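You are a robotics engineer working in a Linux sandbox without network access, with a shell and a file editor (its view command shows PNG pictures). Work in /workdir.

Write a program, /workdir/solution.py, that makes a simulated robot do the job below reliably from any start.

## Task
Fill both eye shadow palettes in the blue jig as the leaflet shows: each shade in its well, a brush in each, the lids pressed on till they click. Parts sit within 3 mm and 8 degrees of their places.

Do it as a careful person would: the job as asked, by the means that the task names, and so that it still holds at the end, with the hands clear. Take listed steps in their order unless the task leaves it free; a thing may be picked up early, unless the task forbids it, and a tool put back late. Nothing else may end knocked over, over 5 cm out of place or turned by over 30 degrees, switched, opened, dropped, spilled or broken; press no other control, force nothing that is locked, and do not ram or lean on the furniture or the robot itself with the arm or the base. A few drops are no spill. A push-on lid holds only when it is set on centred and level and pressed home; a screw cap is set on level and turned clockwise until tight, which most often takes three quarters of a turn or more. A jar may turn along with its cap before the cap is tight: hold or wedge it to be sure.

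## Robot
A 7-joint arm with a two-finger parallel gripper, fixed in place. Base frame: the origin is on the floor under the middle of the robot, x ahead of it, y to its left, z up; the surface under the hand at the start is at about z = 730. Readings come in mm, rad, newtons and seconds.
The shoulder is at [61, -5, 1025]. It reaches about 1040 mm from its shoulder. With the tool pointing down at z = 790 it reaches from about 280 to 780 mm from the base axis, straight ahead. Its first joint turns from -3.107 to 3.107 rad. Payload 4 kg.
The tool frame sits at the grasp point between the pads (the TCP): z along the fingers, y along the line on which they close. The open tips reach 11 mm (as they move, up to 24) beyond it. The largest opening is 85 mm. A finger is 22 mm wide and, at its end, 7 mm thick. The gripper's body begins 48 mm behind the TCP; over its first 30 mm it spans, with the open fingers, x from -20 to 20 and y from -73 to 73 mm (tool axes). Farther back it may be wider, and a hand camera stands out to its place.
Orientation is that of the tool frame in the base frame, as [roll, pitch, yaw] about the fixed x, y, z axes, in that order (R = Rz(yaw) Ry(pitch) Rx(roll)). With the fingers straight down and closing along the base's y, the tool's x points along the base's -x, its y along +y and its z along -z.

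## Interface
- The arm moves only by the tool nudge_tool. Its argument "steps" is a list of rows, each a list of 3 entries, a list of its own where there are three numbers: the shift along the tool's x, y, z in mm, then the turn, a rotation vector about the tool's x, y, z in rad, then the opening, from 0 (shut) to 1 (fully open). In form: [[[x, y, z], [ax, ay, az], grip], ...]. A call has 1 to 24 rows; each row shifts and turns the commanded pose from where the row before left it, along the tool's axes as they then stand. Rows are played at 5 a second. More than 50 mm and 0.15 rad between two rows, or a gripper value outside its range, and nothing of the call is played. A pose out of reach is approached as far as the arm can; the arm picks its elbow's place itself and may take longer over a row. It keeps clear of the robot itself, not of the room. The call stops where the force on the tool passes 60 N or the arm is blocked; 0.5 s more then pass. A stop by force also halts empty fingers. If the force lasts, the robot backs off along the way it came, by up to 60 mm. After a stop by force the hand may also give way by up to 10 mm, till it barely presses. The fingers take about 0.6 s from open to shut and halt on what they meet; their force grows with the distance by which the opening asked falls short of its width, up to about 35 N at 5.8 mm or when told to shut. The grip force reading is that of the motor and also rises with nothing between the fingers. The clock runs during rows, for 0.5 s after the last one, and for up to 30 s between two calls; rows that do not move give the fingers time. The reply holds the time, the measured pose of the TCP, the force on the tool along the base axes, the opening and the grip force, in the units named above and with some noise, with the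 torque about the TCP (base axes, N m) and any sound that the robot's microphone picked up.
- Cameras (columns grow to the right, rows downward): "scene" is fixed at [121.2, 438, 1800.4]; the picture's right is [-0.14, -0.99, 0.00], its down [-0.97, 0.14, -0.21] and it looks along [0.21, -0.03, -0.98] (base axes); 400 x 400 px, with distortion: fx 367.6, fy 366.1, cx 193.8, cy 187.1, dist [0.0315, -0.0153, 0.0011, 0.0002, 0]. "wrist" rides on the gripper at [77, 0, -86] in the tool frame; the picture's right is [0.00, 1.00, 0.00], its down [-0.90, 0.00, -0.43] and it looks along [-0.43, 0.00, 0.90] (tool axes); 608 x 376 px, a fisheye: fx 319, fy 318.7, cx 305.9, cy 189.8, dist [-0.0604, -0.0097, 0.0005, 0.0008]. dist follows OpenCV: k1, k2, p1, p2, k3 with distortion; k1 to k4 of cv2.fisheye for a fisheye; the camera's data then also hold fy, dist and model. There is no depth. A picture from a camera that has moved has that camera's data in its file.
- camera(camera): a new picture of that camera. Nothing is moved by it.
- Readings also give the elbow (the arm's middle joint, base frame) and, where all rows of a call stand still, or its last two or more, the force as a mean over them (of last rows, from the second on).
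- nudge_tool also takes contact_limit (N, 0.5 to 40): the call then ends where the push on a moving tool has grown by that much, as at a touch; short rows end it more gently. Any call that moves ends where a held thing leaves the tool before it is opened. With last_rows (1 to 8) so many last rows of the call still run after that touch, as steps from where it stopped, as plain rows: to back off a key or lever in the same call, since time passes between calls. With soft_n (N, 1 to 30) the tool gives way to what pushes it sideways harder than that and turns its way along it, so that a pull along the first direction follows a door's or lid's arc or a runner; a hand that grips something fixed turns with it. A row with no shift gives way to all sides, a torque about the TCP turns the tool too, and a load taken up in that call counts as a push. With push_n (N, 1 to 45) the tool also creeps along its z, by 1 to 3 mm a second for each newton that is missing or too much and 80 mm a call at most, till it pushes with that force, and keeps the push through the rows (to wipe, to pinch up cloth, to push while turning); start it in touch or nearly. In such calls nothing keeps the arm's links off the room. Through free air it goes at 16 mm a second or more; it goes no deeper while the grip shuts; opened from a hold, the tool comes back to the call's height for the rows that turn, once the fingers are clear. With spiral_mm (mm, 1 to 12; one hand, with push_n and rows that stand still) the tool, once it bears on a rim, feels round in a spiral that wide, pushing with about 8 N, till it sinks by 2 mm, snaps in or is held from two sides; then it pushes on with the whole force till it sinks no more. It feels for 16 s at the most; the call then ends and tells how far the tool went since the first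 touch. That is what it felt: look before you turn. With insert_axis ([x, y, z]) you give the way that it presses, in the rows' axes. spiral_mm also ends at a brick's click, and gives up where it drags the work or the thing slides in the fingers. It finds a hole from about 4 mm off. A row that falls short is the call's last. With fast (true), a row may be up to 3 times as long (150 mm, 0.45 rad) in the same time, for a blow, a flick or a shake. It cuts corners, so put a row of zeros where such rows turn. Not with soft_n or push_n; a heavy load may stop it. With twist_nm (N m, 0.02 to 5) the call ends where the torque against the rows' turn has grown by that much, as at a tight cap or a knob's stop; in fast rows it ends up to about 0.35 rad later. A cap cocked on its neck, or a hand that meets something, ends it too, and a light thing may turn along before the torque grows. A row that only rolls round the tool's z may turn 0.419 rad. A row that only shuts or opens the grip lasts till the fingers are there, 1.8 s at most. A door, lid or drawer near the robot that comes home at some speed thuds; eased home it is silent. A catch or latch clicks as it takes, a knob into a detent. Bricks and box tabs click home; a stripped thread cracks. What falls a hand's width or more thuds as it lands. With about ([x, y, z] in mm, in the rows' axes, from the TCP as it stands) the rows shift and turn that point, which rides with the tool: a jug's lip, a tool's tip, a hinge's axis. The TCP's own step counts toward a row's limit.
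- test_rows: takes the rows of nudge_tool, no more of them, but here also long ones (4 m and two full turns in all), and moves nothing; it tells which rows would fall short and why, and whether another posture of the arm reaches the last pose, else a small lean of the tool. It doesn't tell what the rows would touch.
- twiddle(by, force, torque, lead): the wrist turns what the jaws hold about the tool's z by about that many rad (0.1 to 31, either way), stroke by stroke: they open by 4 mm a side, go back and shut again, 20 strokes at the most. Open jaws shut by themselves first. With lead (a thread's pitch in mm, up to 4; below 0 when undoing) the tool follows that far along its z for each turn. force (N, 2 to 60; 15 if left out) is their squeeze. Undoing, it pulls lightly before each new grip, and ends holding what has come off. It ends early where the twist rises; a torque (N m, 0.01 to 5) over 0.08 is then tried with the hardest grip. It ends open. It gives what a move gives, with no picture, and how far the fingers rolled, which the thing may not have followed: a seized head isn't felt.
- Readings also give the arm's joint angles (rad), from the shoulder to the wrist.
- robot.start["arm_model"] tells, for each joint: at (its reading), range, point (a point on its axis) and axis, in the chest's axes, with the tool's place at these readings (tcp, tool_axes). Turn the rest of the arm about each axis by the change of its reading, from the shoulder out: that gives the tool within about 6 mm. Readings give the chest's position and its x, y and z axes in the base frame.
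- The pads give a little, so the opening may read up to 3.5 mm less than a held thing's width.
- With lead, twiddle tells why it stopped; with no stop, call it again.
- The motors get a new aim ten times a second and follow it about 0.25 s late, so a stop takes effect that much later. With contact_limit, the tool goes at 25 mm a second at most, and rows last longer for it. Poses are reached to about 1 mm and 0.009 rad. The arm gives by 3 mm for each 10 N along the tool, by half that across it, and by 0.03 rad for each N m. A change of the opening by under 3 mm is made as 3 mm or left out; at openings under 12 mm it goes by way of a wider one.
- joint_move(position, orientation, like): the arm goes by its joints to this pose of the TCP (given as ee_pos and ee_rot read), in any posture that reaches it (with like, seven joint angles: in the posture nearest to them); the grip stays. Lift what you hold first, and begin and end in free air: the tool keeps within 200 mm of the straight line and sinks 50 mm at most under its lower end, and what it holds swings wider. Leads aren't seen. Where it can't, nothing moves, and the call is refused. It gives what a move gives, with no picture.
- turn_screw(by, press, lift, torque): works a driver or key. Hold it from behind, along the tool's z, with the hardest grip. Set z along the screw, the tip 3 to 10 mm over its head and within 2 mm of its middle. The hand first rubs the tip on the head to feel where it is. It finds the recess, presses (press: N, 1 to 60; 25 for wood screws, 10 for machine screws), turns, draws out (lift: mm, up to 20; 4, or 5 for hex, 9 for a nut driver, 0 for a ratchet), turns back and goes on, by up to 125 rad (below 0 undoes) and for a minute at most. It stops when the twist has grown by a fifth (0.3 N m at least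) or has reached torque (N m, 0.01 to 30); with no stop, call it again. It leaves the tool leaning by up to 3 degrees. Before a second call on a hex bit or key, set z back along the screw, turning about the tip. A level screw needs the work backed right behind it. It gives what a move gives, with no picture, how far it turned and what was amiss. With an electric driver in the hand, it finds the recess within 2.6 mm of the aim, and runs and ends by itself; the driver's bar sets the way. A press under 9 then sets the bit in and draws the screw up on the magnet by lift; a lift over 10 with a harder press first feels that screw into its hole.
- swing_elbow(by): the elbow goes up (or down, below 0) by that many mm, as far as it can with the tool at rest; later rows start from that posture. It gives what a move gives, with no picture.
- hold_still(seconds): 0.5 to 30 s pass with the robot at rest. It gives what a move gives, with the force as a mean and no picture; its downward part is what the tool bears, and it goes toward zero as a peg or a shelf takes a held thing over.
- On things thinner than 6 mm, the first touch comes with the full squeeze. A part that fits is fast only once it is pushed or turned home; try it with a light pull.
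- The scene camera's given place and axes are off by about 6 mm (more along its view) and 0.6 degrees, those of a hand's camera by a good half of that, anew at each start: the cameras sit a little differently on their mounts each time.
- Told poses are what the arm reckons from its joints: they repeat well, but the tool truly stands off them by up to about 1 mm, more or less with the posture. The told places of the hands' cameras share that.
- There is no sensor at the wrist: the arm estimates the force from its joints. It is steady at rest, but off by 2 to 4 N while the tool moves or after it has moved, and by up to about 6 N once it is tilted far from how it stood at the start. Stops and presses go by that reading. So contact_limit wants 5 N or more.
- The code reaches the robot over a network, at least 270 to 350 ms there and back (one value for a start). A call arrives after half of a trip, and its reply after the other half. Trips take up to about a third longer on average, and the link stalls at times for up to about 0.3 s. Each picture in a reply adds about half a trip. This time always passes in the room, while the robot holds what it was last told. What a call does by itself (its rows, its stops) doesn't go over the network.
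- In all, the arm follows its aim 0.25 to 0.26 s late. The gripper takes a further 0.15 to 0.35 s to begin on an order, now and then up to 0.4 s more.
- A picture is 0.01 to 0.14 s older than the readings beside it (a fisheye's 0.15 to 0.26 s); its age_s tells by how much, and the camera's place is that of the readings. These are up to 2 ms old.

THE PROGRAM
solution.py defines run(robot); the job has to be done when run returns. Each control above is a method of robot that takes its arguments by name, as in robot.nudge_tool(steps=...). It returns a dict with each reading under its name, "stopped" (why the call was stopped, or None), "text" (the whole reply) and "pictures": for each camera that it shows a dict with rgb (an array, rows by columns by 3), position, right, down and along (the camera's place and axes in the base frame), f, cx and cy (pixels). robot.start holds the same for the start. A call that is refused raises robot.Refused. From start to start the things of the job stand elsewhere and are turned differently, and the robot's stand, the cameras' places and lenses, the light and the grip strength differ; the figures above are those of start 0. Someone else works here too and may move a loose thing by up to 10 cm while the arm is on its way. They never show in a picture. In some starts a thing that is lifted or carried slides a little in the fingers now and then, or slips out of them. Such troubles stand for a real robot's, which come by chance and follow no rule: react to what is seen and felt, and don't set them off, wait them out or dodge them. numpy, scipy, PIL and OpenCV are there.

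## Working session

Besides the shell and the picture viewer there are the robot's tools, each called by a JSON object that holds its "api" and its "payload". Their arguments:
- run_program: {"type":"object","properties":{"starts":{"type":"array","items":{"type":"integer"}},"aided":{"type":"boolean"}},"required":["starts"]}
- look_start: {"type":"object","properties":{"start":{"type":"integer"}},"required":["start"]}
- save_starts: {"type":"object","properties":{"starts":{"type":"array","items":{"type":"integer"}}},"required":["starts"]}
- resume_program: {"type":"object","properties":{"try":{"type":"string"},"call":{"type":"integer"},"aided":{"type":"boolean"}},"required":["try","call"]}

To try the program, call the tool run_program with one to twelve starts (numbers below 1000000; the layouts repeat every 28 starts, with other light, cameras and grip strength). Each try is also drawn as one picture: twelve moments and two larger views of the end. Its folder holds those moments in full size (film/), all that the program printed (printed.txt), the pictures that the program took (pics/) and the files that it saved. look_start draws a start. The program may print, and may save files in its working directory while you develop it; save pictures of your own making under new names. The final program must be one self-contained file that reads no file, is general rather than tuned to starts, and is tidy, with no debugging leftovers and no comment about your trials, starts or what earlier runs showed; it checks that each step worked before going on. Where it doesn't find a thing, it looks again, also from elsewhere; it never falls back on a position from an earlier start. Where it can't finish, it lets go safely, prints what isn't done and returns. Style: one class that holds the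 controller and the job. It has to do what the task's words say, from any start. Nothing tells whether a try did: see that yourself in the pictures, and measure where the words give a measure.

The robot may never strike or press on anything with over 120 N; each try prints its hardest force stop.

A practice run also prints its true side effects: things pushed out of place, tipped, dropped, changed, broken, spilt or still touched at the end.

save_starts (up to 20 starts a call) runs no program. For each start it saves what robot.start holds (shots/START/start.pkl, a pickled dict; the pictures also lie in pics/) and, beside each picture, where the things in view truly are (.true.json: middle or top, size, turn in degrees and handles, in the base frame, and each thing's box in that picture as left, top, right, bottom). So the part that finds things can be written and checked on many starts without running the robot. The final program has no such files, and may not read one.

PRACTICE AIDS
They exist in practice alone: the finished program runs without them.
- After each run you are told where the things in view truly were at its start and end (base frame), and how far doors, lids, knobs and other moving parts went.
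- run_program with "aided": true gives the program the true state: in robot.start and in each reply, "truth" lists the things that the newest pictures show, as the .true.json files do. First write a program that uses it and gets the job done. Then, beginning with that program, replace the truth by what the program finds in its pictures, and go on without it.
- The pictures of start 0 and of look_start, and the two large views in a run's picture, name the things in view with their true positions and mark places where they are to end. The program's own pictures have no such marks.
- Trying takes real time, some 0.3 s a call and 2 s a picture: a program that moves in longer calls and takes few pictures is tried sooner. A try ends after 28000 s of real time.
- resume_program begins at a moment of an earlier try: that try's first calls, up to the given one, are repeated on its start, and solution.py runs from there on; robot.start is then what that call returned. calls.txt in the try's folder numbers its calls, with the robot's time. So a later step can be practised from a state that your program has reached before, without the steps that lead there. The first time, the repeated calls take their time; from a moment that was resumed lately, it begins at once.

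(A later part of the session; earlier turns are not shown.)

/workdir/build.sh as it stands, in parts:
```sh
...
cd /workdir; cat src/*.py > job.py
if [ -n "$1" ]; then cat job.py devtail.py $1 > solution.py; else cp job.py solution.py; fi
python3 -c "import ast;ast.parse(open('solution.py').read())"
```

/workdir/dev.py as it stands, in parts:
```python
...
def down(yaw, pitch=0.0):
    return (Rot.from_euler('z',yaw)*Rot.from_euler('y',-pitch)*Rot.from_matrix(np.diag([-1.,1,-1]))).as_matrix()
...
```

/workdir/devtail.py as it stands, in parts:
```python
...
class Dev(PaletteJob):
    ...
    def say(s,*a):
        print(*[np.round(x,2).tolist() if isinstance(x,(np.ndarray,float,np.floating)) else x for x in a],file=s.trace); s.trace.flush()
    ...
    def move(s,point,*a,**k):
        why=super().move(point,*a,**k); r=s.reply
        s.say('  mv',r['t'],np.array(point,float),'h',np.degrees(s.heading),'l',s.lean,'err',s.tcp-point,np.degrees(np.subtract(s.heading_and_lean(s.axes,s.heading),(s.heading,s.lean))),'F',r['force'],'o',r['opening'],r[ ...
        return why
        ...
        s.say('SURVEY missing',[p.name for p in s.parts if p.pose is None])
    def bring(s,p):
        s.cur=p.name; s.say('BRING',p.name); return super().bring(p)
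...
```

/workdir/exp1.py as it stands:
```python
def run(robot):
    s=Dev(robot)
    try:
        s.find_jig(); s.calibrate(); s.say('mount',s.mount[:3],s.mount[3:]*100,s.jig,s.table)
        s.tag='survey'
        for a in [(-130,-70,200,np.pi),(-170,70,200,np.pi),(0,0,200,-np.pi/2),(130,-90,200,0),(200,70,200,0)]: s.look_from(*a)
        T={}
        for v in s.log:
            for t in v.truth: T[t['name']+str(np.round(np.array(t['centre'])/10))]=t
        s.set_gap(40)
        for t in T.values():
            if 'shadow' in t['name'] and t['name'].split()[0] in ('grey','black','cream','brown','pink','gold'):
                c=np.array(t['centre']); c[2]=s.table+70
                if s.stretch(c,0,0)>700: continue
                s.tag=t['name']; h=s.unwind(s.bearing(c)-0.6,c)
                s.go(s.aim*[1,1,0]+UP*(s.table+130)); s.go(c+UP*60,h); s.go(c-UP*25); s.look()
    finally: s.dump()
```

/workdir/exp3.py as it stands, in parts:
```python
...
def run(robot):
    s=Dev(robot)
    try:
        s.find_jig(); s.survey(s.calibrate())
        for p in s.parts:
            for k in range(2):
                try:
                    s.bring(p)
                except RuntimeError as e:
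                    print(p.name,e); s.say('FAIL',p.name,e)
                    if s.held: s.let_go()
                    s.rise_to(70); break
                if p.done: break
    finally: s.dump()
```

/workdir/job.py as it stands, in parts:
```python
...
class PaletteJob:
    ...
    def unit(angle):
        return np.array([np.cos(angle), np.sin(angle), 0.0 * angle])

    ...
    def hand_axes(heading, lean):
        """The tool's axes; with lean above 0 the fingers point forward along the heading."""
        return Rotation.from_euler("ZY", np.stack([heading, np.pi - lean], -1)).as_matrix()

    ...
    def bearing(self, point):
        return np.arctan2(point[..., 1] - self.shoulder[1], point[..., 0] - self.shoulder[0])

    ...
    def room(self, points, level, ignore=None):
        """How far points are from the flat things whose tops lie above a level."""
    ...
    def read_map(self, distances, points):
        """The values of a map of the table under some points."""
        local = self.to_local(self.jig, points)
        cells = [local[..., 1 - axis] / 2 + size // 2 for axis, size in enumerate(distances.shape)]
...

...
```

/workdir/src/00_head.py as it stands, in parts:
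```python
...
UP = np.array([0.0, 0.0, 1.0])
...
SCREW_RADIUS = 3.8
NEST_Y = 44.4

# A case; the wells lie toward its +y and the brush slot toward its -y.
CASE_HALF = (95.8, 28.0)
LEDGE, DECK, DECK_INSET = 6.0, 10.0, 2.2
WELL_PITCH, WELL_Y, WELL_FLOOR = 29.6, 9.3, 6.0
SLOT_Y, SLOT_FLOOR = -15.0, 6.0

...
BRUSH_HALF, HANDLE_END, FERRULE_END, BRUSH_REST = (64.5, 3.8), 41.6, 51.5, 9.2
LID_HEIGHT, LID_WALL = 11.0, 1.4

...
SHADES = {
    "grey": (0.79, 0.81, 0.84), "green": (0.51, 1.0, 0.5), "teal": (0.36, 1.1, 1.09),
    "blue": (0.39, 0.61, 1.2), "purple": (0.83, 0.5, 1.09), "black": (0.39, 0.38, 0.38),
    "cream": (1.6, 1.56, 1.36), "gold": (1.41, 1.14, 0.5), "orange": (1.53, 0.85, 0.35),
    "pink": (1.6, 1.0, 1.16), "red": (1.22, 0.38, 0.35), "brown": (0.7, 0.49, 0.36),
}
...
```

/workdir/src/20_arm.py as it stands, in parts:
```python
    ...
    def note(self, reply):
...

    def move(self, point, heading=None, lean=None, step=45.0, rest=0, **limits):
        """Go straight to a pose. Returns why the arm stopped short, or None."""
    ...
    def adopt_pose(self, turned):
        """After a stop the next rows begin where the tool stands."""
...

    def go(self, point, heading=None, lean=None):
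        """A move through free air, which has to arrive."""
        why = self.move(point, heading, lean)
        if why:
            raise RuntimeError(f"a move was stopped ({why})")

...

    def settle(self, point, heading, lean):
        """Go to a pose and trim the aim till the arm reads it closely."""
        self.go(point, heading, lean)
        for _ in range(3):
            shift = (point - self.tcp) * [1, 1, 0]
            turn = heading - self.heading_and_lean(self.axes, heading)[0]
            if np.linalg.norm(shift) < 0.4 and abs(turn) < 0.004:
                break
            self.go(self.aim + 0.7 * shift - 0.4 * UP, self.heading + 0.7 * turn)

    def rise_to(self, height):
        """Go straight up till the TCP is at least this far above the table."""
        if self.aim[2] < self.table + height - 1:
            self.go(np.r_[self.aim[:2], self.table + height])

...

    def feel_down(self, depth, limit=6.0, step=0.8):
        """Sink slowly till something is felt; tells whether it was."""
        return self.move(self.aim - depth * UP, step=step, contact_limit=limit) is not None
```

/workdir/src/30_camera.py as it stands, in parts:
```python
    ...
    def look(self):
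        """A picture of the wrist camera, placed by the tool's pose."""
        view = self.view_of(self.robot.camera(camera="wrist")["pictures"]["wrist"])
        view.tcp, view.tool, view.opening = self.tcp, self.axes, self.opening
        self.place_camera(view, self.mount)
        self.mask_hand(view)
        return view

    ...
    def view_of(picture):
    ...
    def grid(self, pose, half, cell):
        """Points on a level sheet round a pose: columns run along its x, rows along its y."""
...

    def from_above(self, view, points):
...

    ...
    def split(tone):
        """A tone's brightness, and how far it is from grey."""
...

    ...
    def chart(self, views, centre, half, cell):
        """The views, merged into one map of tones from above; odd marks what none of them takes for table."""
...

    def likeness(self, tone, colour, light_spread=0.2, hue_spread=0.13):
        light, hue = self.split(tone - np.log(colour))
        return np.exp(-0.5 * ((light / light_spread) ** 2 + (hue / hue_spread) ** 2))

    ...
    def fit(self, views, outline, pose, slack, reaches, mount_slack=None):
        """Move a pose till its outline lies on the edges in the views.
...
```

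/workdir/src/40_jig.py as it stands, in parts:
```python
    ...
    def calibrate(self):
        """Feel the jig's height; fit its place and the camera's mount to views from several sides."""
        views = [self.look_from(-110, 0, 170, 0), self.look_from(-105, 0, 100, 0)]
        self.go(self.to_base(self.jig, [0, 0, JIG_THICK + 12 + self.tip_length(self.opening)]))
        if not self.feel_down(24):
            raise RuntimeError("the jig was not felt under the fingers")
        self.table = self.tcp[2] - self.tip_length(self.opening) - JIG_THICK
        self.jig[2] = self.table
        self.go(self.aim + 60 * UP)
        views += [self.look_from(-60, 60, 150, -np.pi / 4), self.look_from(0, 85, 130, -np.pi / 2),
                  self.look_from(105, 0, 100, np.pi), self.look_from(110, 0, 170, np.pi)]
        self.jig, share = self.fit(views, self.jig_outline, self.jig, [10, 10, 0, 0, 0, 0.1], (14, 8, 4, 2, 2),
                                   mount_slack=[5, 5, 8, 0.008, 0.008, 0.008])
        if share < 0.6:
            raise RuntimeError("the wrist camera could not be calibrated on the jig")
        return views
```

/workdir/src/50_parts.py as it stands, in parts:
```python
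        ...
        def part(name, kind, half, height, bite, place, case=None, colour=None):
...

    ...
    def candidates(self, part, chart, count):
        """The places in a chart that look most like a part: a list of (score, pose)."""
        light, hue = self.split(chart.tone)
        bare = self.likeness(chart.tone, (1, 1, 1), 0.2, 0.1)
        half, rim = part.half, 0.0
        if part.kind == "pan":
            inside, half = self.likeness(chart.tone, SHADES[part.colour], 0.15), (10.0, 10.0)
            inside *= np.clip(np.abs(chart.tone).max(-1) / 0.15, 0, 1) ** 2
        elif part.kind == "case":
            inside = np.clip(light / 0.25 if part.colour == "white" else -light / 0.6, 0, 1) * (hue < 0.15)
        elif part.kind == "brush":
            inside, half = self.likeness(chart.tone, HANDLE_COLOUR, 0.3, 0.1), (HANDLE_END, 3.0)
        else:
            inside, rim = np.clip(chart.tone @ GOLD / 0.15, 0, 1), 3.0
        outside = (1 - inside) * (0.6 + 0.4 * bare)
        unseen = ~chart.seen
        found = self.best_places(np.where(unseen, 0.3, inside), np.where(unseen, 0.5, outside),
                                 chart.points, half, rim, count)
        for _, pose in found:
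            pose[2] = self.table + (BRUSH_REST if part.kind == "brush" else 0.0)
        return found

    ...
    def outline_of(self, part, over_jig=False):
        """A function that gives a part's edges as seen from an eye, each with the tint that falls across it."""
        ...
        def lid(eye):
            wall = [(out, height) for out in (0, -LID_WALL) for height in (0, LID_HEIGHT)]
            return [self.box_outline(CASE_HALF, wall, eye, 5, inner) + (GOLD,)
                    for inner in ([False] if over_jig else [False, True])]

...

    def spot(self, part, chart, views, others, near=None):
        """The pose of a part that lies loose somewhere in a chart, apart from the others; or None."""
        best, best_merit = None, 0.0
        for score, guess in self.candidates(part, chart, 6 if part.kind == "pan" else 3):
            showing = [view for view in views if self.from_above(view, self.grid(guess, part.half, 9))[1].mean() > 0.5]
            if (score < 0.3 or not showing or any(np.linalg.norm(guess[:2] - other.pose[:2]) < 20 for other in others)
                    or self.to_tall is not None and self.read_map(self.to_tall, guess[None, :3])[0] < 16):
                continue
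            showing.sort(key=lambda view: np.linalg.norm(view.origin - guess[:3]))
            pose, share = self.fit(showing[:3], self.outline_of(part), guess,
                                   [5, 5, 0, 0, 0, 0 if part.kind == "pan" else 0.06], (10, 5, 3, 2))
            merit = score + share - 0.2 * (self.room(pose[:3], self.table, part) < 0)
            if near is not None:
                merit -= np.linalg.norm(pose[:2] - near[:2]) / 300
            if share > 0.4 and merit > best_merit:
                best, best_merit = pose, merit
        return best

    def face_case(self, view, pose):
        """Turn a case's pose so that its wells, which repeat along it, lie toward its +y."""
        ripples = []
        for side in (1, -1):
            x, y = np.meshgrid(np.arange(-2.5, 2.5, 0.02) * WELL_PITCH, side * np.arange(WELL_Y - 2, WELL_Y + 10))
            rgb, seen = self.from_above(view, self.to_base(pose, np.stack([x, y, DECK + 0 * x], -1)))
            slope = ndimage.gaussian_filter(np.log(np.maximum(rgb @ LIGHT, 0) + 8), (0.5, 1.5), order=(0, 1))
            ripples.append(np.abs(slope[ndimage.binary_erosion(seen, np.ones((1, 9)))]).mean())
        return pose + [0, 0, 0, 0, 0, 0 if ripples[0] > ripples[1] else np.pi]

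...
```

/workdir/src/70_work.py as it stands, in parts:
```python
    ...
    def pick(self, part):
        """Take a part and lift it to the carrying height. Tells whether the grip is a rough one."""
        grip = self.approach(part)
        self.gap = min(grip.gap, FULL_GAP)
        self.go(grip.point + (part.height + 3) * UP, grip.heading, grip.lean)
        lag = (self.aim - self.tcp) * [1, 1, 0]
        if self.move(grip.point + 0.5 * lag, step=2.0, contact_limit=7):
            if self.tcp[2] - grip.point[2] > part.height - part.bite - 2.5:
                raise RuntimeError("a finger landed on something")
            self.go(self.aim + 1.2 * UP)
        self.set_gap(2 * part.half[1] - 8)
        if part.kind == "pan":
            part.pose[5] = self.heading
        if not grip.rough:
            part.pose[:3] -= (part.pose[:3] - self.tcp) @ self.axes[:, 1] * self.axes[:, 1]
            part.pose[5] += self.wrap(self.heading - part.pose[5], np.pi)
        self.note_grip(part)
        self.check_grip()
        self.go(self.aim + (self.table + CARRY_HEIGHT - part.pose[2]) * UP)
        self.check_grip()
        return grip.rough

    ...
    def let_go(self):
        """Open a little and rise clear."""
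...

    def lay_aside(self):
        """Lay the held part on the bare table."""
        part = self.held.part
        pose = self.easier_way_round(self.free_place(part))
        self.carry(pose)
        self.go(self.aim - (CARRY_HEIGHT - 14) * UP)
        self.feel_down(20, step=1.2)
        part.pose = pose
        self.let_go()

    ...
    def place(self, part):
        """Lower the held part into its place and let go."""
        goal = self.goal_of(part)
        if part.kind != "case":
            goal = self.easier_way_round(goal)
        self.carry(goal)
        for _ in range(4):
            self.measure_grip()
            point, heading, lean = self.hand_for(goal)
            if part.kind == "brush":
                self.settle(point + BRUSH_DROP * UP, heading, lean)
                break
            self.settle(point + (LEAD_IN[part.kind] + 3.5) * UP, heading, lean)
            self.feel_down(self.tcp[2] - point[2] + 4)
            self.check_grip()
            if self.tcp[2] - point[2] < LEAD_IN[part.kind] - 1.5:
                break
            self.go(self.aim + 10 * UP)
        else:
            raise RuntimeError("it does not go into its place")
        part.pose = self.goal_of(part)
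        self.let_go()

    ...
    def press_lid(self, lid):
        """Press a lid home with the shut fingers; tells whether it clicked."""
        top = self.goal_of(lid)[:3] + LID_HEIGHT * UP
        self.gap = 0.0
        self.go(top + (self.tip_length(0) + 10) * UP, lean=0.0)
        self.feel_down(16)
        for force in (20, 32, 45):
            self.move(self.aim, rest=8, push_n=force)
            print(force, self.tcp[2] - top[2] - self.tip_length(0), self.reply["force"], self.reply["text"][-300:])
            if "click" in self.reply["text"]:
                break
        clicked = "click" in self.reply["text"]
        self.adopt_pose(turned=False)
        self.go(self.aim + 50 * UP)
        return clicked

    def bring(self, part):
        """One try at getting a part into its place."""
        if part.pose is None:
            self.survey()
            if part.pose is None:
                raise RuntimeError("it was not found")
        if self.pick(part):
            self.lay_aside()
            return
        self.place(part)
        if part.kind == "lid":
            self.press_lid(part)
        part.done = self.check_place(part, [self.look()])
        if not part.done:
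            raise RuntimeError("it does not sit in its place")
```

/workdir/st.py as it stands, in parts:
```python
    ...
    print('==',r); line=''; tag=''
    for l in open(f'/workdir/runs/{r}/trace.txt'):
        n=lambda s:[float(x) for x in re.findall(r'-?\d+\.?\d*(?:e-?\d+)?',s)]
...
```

```bash
cd /workdir && python3 - <<'E'
def sub(p,*pairs):
    p='/workdir/'+p; t=open(p).read()
    for a,b in pairs:
        assert a in t,(p,a); t=t.replace(a,b)
    open(p,'w').write(t)
def cut(p,a,b,new):
    p='/workdir/'+p; t=open(p).read(); i=t.index(a); j=t.index(b,i) if b else len(t); open(p,'w').write(t[:i]+new+t[j:])
open('/workdir/ed.py','w').write('''def sub(p,*pairs):
    p='/workdir/'+p; t=open(p).read()
    for a,b in pairs:
        assert a in t,(p,a); t=t.replace(a,b)
    open(p,'w').write(t)
def cut(p,a,b,new):
    p='/workdir/'+p; t=open(p).read(); i=t.index(a); j=t.index(b,i) if b else len(t); open(p,'w').write(t[:i]+new+t[j:])
''')
sub('src/00_head.py',("NEST_Y = 44.4","NEST_Y = 45.0"),("(95.8, 28.0)","(96.0, 28.0)"),("29.6, 9.3, 6.0","30.0, 9.4, 6.0"),("-15.0, 6.0","-15.4, 6.5"),("LID_HEIGHT, LID_WALL = 11.0, 1.4","LID_HEIGHT, LID_WALL, SKIRT_HEIGHT = 11.0, 1.4, 9.0"))
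sub('src/50_parts.py',("for height in (0, LID_HEIGHT)]","for height in (0, SKIRT_HEIGHT)]"))
cut('src/20_arm.py',"    def go(self","    def rise_to",'''    def go(self, point, heading=None, lean=None, rest=0):
        """A move through free air, which has to arrive."""
        why = self.move(point, heading, lean, rest=rest)
        if why:
            raise RuntimeError(f"a move was stopped ({why})")

    def take_posture(self, bearing):
        """Bring the arm by its joints into its plain posture: elbow up, hand high and pointing down."""
        point = self.shoulder + 450 * self.unit(bearing)
        heading = bearing - 0.6
        turn = Rotation.from_matrix(self.hand_axes(heading, 0.0)).as_euler("xyz")
        try:
            self.robot.joint_move(position=point.tolist(), orientation=turn.tolist(),
                                  like=[float(bearing), 0.3, 0.0, 1.55, 0.0, 1.28, np.pi - 0.6])
        except self.robot.Refused:
            heading = self.bearing(self.tcp) + self.reply["joint angles"][6] - np.pi
        self.heading = heading
        self.come_to_rest()
        self.adopt_pose(turned=True)

    def come_to_rest(self):
        self.note(self.robot.hold_still(seconds=0.5))

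    def trim(self, gain):
        """Shift the pose that the arm is taken to aim at toward the one it reads, so the next move makes up for it."""
        self.aim = self.aim + gain * (self.tcp - self.aim)
        turn = Rotation.from_matrix(self.aim_axes.T @ self.axes).as_rotvec()
        self.aim_axes = self.aim_axes @ Rotation.from_rotvec(gain * turn).as_matrix()

    def settle(self, point, heading, lean):
        """Sink to a pose in a few steps, each of which makes up for what the last one missed."""
        for above in (1.6, 0.8, 0.0):
            self.go(point + above * UP, heading, lean, rest=3)
            shift = np.linalg.norm((point - self.tcp)[:2])
            turn = Rotation.from_matrix(self.aim_axes.T @ self.axes).magnitude()
            if shift < 0.3 and turn < 0.004:
                break
            self.trim(0.8)
        self.aim[:2] = self.aim[:2]

''')
sub('src/30_camera.py',('''        view = self.view_of(self.robot.camera''','''        self.come_to_rest()
        view = self.view_of(self.robot.camera'''),
('''    def likeness(self, tone, colour, light_spread=0.2, hue_spread=0.13):
        light, hue = self.split(tone - np.log(colour))
''','''    def likeness(self, tone, colour, light_spread=0.2, hue_spread=0.13, shadow=0.0):
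        """How much tones look like a colour, which may lie in a shadow that deep; from 0 to 1."""
        light, hue = self.split(tone - np.log(colour))
        light = light - np.clip(light, -shadow, 0)
'''))
cut('src/20_arm.py',"    def settle(self","    def rise_to",'''    def settle(self, point, heading, lean):
        """Go to a pose; make up for what the arm misses by till it reads the pose closely."""
        for _ in range(3):
            self.go(point, heading, lean, rest=3)
            turn = Rotation.from_matrix(self.aim_axes.T @ self.axes).magnitude()
            if np.linalg.norm((point - self.tcp)[:2]) < 0.35 and turn < 0.004:
                return
            self.trim(0.8)

''')
sub('src/20_arm.py',('''    def feel_down(self, depth, limit=6.0, step=0.8):
        """Sink slowly till something is felt; tells whether it was."""
        return self.move(self.aim - depth * UP, step=step, contact_limit=limit) is not None''',
'''    def feel_down(self, point, limit=6.0, step=0.8):
        """Sink slowly toward a point till something is felt; tells whether it was."""
        return self.move(point, step=step, contact_limit=limit) is not None'''))
sub('src/40_jig.py',("self.feel_down(24)","self.feel_down(self.aim - 24 * UP)"),("        self.table = self.tcp[2]","        self.come_to_rest()\n        self.table = self.tcp[2]"))
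sub('src/50_parts.py',("self.likeness(chart.tone, SHADES[part.colour], 0.15), (10.0","self.likeness(chart.tone, SHADES[part.colour], 0.15, shadow=0.15), (10.0"))
cut('src/50_parts.py',"    def spot(self","    def face_case",'''    def shade_at(self, chart, pose):
        """The shade that the chart shows at a pose, if any."""
        disc = (np.linalg.norm((chart.points - pose[:3])[..., :2], axis=-1) < 7) & chart.seen
        if not disc.any():
            return None
        tone = np.median(chart.tone[disc], 0)
        likes = {name: self.likeness(tone, colour, shadow=0.4) for name, colour in SHADES.items()}
        return max(likes, key=likes.get) if max(likes.values()) > 0.2 else None

    def spot(self, part, chart, views, others, near=None):
        """The pose of a part that lies loose somewhere in a chart, apart from the others; or None.

        With near, the chart is a close one and the part is expected at that pose.
        """
        pan = part.kind == "pan"
        guesses = self.candidates(part, chart, 6 if pan else 3)
        if pan and near is not None:
            guesses.append((0.5, near))
        best, best_merit = None, 0.0
        for score, guess in guesses:
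            showing = [view for view in views if self.from_above(view, self.grid(guess, part.half, 9))[1].mean() > 0.5]
            if (score < 0.25 or not showing or any(np.linalg.norm(guess[:2] - other.pose[:2]) < 20 for other in others)
                    or self.to_tall is not None and self.read_map(self.to_tall, guess[None, :3])[0] < 16):
                continue
            showing.sort(key=lambda view: np.linalg.norm(view.origin - guess[:3]))
            pose, share = self.fit(showing[:3], self.outline_of(part), guess, [5, 5, 0, 0, 0, 0 if pan else 0.06],
                                   (10, 5, 3, 2))
            if share < (0.65 if pan and near is not None else 0.4) or pan and self.shade_at(chart, pose) != part.colour:
                continue
            merit = score + share - 0.2 * (self.room(pose[:3], self.table, part) < 0)
            if near is not None:
                merit -= np.linalg.norm(pose[:2] - near[:2]) / 300
            if merit > best_merit:
                best, best_merit = pose, merit
        return best

''')
sub('src/70_work.py',('''        self.go(grip.point + (part.height + 3) * UP, grip.heading, grip.lean)
        lag = (self.aim - self.tcp) * [1, 1, 0]
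        if self.move(grip.point + 0.5 * lag, step=2.0, contact_limit=7):''','''        self.go(grip.point + (part.height + 3) * UP, grip.heading, grip.lean, rest=3)
        self.trim(0.8)
        if self.feel_down(grip.point, 7.0, 2.0):'''),
("self.feel_down(20, step=1.2)","self.feel_down(self.aim - 20 * UP, step=1.2)"),
("self.feel_down(self.tcp[2] - point[2] + 4)","self.feel_down(point - 4 * UP)"),
("        self.feel_down(16)\n","        self.feel_down(self.aim - 16 * UP)\n"))
cut('src/70_work.py',"        for force in (20, 32, 45):","    def bring",'''        for force in (24, 36, 45):
            self.move(self.aim, rest=8, push_n=force)
            clicked = "snap" in self.reply["text"]
            if clicked:
                break
        self.move(self.aim + 90 * UP, step=30, rest=4)
        self.trim(1.0)
        return clicked

''')
sub('devtail.py',("r.get('sound') or r.get('sounds') or ''","[l for l in r['text'].split('\\n') if 'heard' in l] or ''"),
("    def bring(s,p):","    def press_lid(s,p):\n        r=super().press_lid(p); s.say('NOTE click',r); return r\n    def bring(s,p):"))
sub('exp3.py',("if s.held: s.let_go()","s.look()\n                    if s.held: s.let_go()"))
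E
./build.sh exp3.py; python3 tmp/t8.py 006_start9 007_start{2,4,5,6,16} | cut -c1-200; grep -h -o "heard[^\"]*" -r runs/008_start1/calls.txt | sort | uniq -c
```

```text
start9 16s purple e3 l-0.64 g38 hz1 | gold e2 l-0.08 g38 hz0 | lid black e0 l-0.64 g82 ROUGH span70 hz16 | lid white e0 l-0.16 g68 hz0
start2 16s lid black e0 l-0.40 g68 hz0
start4 15s blue e2 l-0.24 g38 hz0 | brush black e3 l0.00 g20 hz0 | brush white e3 l0.00 g20 hz0
start5 14s lid black e0 l-0.56 g74 ROUGH span62 hz0 | lid white e0 l-0.08 g68 hz0
start6 15s lid black e0 l-0.40 g82 ROUGH span70 hz2
start16 16s lid black e0 l-0.64 g68 ROUGH span56 hz0
```

{"api": "run_program", "payload": {"starts": [0,3,9,16], "aided": true}}

```text
start 0: the program crashed; ended at 7 s after 3 calls; force stops 0; side effects: none; picture: runs/010_start0/film.png
truly, at the start (base frame, mm): white palette case middle [121.0, 548.0, 735.0], turned -42.0 degrees; cream eye shadow middle [493.0, 300.0, 734.0], turned 163.0 degrees; gold eye shadow middle [533.0, 546.0, 734.0], turned -15.0 degrees; orange eye shadow middle [436.0, 285.0, 734.0], turned 40.0 degrees; pink eye shadow middle [431.0, 219.0, 734.0], turned 176.0 degrees; red eye shadow middle [552.0, 94.0, 734.0], turned 138.0 degrees; brown eye shadow middle [555.0, 188.0, 734.0], turned 127.0 degrees; double-ended brush middle [291.0, 330.0, 743.0], turned -50.0 degrees; black palette case middle [174.0, 624.0, 735.0], turned -44.0 degrees; grey eye shadow middle [555.0, 335.0, 734.0], turned -44.0 degrees; green eye shadow middle [781.0, 329.0, 734.0], turned 177.0 degrees; teal eye shadow middle [585.0, 482.0, 734.0], turned -103.0 degrees; blue eye shadow middle [628.0, 352.0, 734.0], turned -74.0 degrees; purple eye shadow middle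 [404.0, 647.0, 734.0], turned 103.0 degrees; black eye shadow middle [474.0, 613.0, 734.0], turned -159.0 degrees; double-ended brush middle [322.0, 355.0, 743.0], turned -50.0 degrees
truly, at the end (base frame, mm): white palette case middle [121.0, 548.0, 735.0], turned -42.0 degrees; cream eye shadow middle [493.0, 300.0, 734.0], turned 163.0 degrees; gold eye shadow middle [533.0, 546.0, 734.0], turned -15.0 degrees; orange eye shadow middle [436.0, 285.0, 734.0], turned 40.0 degrees; pink eye shadow middle [431.0, 219.0, 734.0], turned 176.0 degrees; red eye shadow middle [552.0, 94.0, 734.0], turned 138.0 degrees; brown eye shadow middle [555.0, 188.0, 734.0], turned 127.0 degrees; double-ended brush middle [291.0, 330.0, 743.0], turned -50.0 degrees; black palette case middle [174.0, 624.0, 735.0], turned -44.0 degrees; grey eye shadow middle [555.0, 335.0, 734.0], turned -44.0 degrees; green eye shadow middle [781.0, 329.0, 734.0], turned 177.0 degrees; teal eye shadow middle [585.0, 482.0, 734.0], turned -103.0 degrees; purple eye shadow middle [404.0, 647.0, 734.0], turned 103.0 degrees; black eye shadow middle [474.0, 613.0, 734.0], turned -159.0 degrees; double-ended brush middle [322.0, 355.0, 743.0], turned -50.0 degrees; clear palette lid middle [231.0, 678.0, 736.0], turned -46.0 degrees
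Traceback (most recent call last):
  File "solution.py", line 1012, in run
    s.find_jig(); s.survey(s.calibrate())
    ~~~~~~~~~~^^
  File "solution.py", line 501, in find_jig
    view = self.look()
  File "solution.py", line 981, in look
    try: v=super().look()
           ~~~~~~~~~~~~^^
  File "solution.py", line 232, in look
    self.come_to_rest()
    ~~~~~~~~~~~~~~~~~^^
  File "solution.py", line 198, in come_to_rest
    self.note(self.robot.hold_still(seconds=0.5))
              ^^^^^^^^^^^^^^^^^^^^^
AttributeError: 'types.SimpleNamespace' object has no attribute 'hold_still'

start 3: the program crashed; ended at 5 s after 3 calls; force stops 0; side effects: none; picture: runs/010_start3/film.png
truly, at the start (base frame, mm): white palette case middle [117.0, 365.0, 735.0], turned 133.0 degrees; cream eye shadow middle [461.0, 471.0, 734.0], turned 122.0 degrees; gold eye shadow middle [666.0, 96.0, 734.0], turned 171.0 degrees; orange eye shadow middle [773.0, 220.0, 734.0], turned 90.0 degrees; pink eye shadow middle [374.0, 80.0, 734.0], turned 29.0 degrees; red eye shadow middle [728.0, 42.0, 734.0], turned 174.0 degrees; brown eye shadow middle [541.0, 170.0, 734.0], turned 162.0 degrees; double-ended brush middle [258.0, 233.0, 743.0], turned -63.0 degrees; black palette case middle [152.0, 448.0, 735.0], turned -43.0 degrees; grey eye shadow middle [636.0, 294.0, 734.0], turned 169.0 degrees; green eye shadow middle [586.0, 224.0, 734.0], turned -46.0 degrees; teal eye shadow middle [561.0, -2.0, 734.0], turned 158.0 degrees; blue eye shadow middle [567.0, 278.0, 734.0], turned -148.0 degrees; purple eye shadow middle [560.0, 365.0, 734.0], turned 141.0 degrees; black eye shadow middle [678.0, 164.0, 734.0], turned -57.0 degrees; double-ended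 brush middle [294.0, 251.0, 743.0], turned -63.0 degrees
truly, at the end (base frame, mm): white palette case middle [117.0, 365.0, 735.0], turned 133.0 degrees; cream eye shadow middle [461.0, 471.0, 734.0], turned 122.0 degrees; gold eye shadow middle [666.0, 96.0, 734.0], turned 171.0 degrees; orange eye shadow middle [773.0, 220.0, 734.0], turned 90.0 degrees; pink eye shadow middle [374.0, 80.0, 734.0], turned 29.0 degrees; red eye shadow middle [728.0, 42.0, 734.0], turned 174.0 degrees; brown eye shadow middle [541.0, 170.0, 734.0], turned 162.0 degrees; double-ended brush middle [258.0, 233.0, 743.0], turned -63.0 degrees; black palette case middle [152.0, 448.0, 735.0], turned -43.0 degrees; grey eye shadow middle [636.0, 294.0, 734.0], turned 169.0 degrees; green eye shadow middle [586.0, 224.0, 734.0], turned -46.0 degrees; teal eye shadow middle [561.0, -2.0, 734.0], turned 158.0 degrees; blue eye shadow middle [567.0, 278.0, 734.0], turned -148.0 degrees; purple eye shadow middle [560.0, 365.0, 734.0], turned 141.0 degrees; black eye shadow middle [678.0, 164.0, 734.0], turned -57.0 degrees; double-ended brush middle [294.0, 251.0, 743.0], turned -63.0 degrees
Traceback (most recent call last):
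  File "solution.py", line 1012, in run
    s.find_jig(); s.survey(s.calibrate())
    ~~~~~~~~~~^^
  File "solution.py", line 501, in find_jig
    view = self.look()
  File "solution.py", line 981, in look
    try: v=super().look()
           ~~~~~~~~~~~~^^
  File "solution.py", line 232, in look
    self.come_to_rest()
    ~~~~~~~~~~~~~~~~~^^
  File "solution.py", line 198, in come_to_rest
    self.note(self.robot.hold_still(seconds=0.5))
              ^^^^^^^^^^^^^^^^^^^^^
AttributeError: 'types.SimpleNamespace' object has no attribute 'hold_still'

start 9: the program crashed; ended at 7 s after 3 calls; force stops 0; side effects: none; picture: runs/010_start9/film.png
truly, at the start (base frame, mm): white palette case middle [26.0, 627.0, 735.0], turned -38.0 degrees; cream eye shadow middle [456.0, 169.0, 734.0], turned 107.0 degrees; gold eye shadow middle [503.0, 564.0, 734.0], turned 34.0 degrees; orange eye shadow middle [464.0, 368.0, 734.0], turned 67.0 degrees; pink eye shadow middle [680.0, 351.0, 734.0], turned -95.0 degrees; red eye shadow middle [360.0, 363.0, 734.0], turned -47.0 degrees; brown eye shadow middle [650.0, 250.0, 734.0], turned 35.0 degrees; double-ended brush middle [191.0, 424.0, 743.0], turned -53.0 degrees; black palette case middle [92.0, 691.0, 735.0], turned -44.0 degrees; grey eye shadow middle [415.0, 269.0, 734.0], turned 44.0 degrees; green eye shadow middle [264.0, 342.0, 734.0], turned -174.0 degrees; teal eye shadow middle [563.0, 167.0, 734.0], turned 6.0 degrees; blue eye shadow middle [492.0, 433.0, 734.0], turned 11.0 degrees; purple eye shadow middle [559.0, 617.0, 734.0], turned -4.0 degrees; black eye shadow middle [488.0, 291.0, 734.0], turned 53.0 degrees; double-ended brush middle [223.0, 448.0, 743.0], turned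 -53.0 degrees
truly, at the end (base frame, mm): white palette case middle [26.0, 627.0, 735.0], turned -38.0 degrees; cream eye shadow middle [456.0, 169.0, 734.0], turned 107.0 degrees; gold eye shadow middle [503.0, 564.0, 734.0], turned 34.0 degrees; orange eye shadow middle [464.0, 368.0, 734.0], turned 67.0 degrees; pink eye shadow middle [680.0, 351.0, 734.0], turned -95.0 degrees; red eye shadow middle [360.0, 363.0, 734.0], turned -47.0 degrees; brown eye shadow middle [650.0, 250.0, 734.0], turned 35.0 degrees; double-ended brush middle [191.0, 424.0, 743.0], turned -53.0 degrees; black palette case middle [92.0, 691.0, 735.0], turned -44.0 degrees; grey eye shadow middle [415.0, 269.0, 734.0], turned 44.0 degrees; green eye shadow middle [264.0, 342.0, 734.0], turned -174.0 degrees; teal eye shadow middle [563.0, 167.0, 734.0], turned 6.0 degrees; blue eye shadow middle [492.0, 433.0, 734.0], turned 11.0 degrees; purple eye shadow middle [559.0, 617.0, 734.0], turned -4.0 degrees; black eye shadow middle [488.0, 291.0, 734.0], turned 53.0 degrees; double-ended brush middle [223.0, 448.0, 743.0], turned -53.0 degrees
Traceback (most recent call last):
  File "solution.py", line 1012, in run
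    s.find_jig(); s.survey(s.calibrate())
    ~~~~~~~~~~^^
  File "solution.py", line 501, in find_jig
    view = self.look()
  File "solution.py", line 981, in look
    try: v=super().look()
           ~~~~~~~~~~~~^^
  File "solution.py", line 232, in look
    self.come_to_rest()
    ~~~~~~~~~~~~~~~~~^^
  File "solution.py", line 198, in come_to_rest
    self.note(self.robot.hold_still(seconds=0.5))
              ^^^^^^^^^^^^^^^^^^^^^
AttributeError: 'types.SimpleNamespace' object has no attribute 'hold_still'

start 16: the program crashed; ended at 7 s after 3 calls; force stops 0; side effects: none; picture: runs/010_start16/film.png
truly, at the start (base frame, mm): white palette case middle [368.0, 533.0, 735.0], turned -99.0 degrees; cream eye shadow middle [426.0, 42.0, 734.0], turned 21.0 degrees; gold eye shadow middle [345.0, 162.0, 734.0], turned -132.0 degrees; orange eye shadow middle [667.0, -18.0, 734.0], turned -5.0 degrees; pink eye shadow middle [529.0, -9.0, 734.0], turned -59.0 degrees; red eye shadow middle [676.0, 200.0, 734.0], turned -46.0 degrees; brown eye shadow middle [475.0, -116.0, 734.0], turned 149.0 degrees; double-ended brush middle [338.0, 323.0, 743.0], turned -86.0 degrees; black palette case middle [470.0, 513.0, 735.0], turned -91.0 degrees; grey eye shadow middle [348.0, 29.0, 734.0], turned -99.0 degrees; green eye shadow middle [657.0, 130.0, 734.0], turned 17.0 degrees; teal eye shadow middle [411.0, -86.0, 734.0], turned -146.0 degrees; blue eye shadow middle [762.0, -33.0, 734.0], turned -179.0 degrees; purple eye shadow middle [674.0, 274.0, 734.0], turned -158.0 degrees; black eye shadow middle [527.0, 46.0, 734.0], turned 59.0 degrees; double-ended brush middle [378.0, 325.0, 743.0], turned -86.0 degrees
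truly, at the end (base frame, mm): white palette case middle [368.0, 533.0, 735.0], turned -99.0 degrees; cream eye shadow middle [426.0, 42.0, 734.0], turned 21.0 degrees; gold eye shadow middle [345.0, 162.0, 734.0], turned -132.0 degrees; orange eye shadow middle [667.0, -18.0, 734.0], turned -5.0 degrees; pink eye shadow middle [529.0, -9.0, 734.0], turned -59.0 degrees; red eye shadow middle [676.0, 200.0, 734.0], turned -46.0 degrees; brown eye shadow middle [475.0, -116.0, 734.0], turned 149.0 degrees; double-ended brush middle [338.0, 323.0, 743.0], turned -86.0 degrees; black palette case middle [470.0, 513.0, 735.0], turned -91.0 degrees; grey eye shadow middle [348.0, 29.0, 734.0], turned -99.0 degrees; green eye shadow middle [657.0, 130.0, 734.0], turned 17.0 degrees; teal eye shadow middle [411.0, -86.0, 734.0], turned -146.0 degrees; blue eye shadow middle [762.0, -33.0, 734.0], turned -179.0 degrees; purple eye shadow middle [674.0, 274.0, 734.0], turned -158.0 degrees; black eye shadow middle [527.0, 46.0, 734.0], turned 59.0 degrees; double-ended brush middle [378.0, 325.0, 743.0], turned -86.0 degrees
Traceback (most recent call last):
  File "solution.py", line 1012, in run
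    s.find_jig(); s.survey(s.calibrate())
    ~~~~~~~~~~^^
  File "solution.py", line 501, in find_jig
    view = self.look()
  File "solution.py", line 981, in look
    try: v=super().look()
           ~~~~~~~~~~~~^^
  File "solution.py", line 232, in look
    self.come_to_rest()
    ~~~~~~~~~~~~~~~~~^^
  File "solution.py", line 198, in come_to_rest
    self.note(self.robot.hold_still(seconds=0.5))
              ^^^^^^^^^^^^^^^^^^^^^
AttributeError: 'types.SimpleNamespace' object has no attribute 'hold_still'
```

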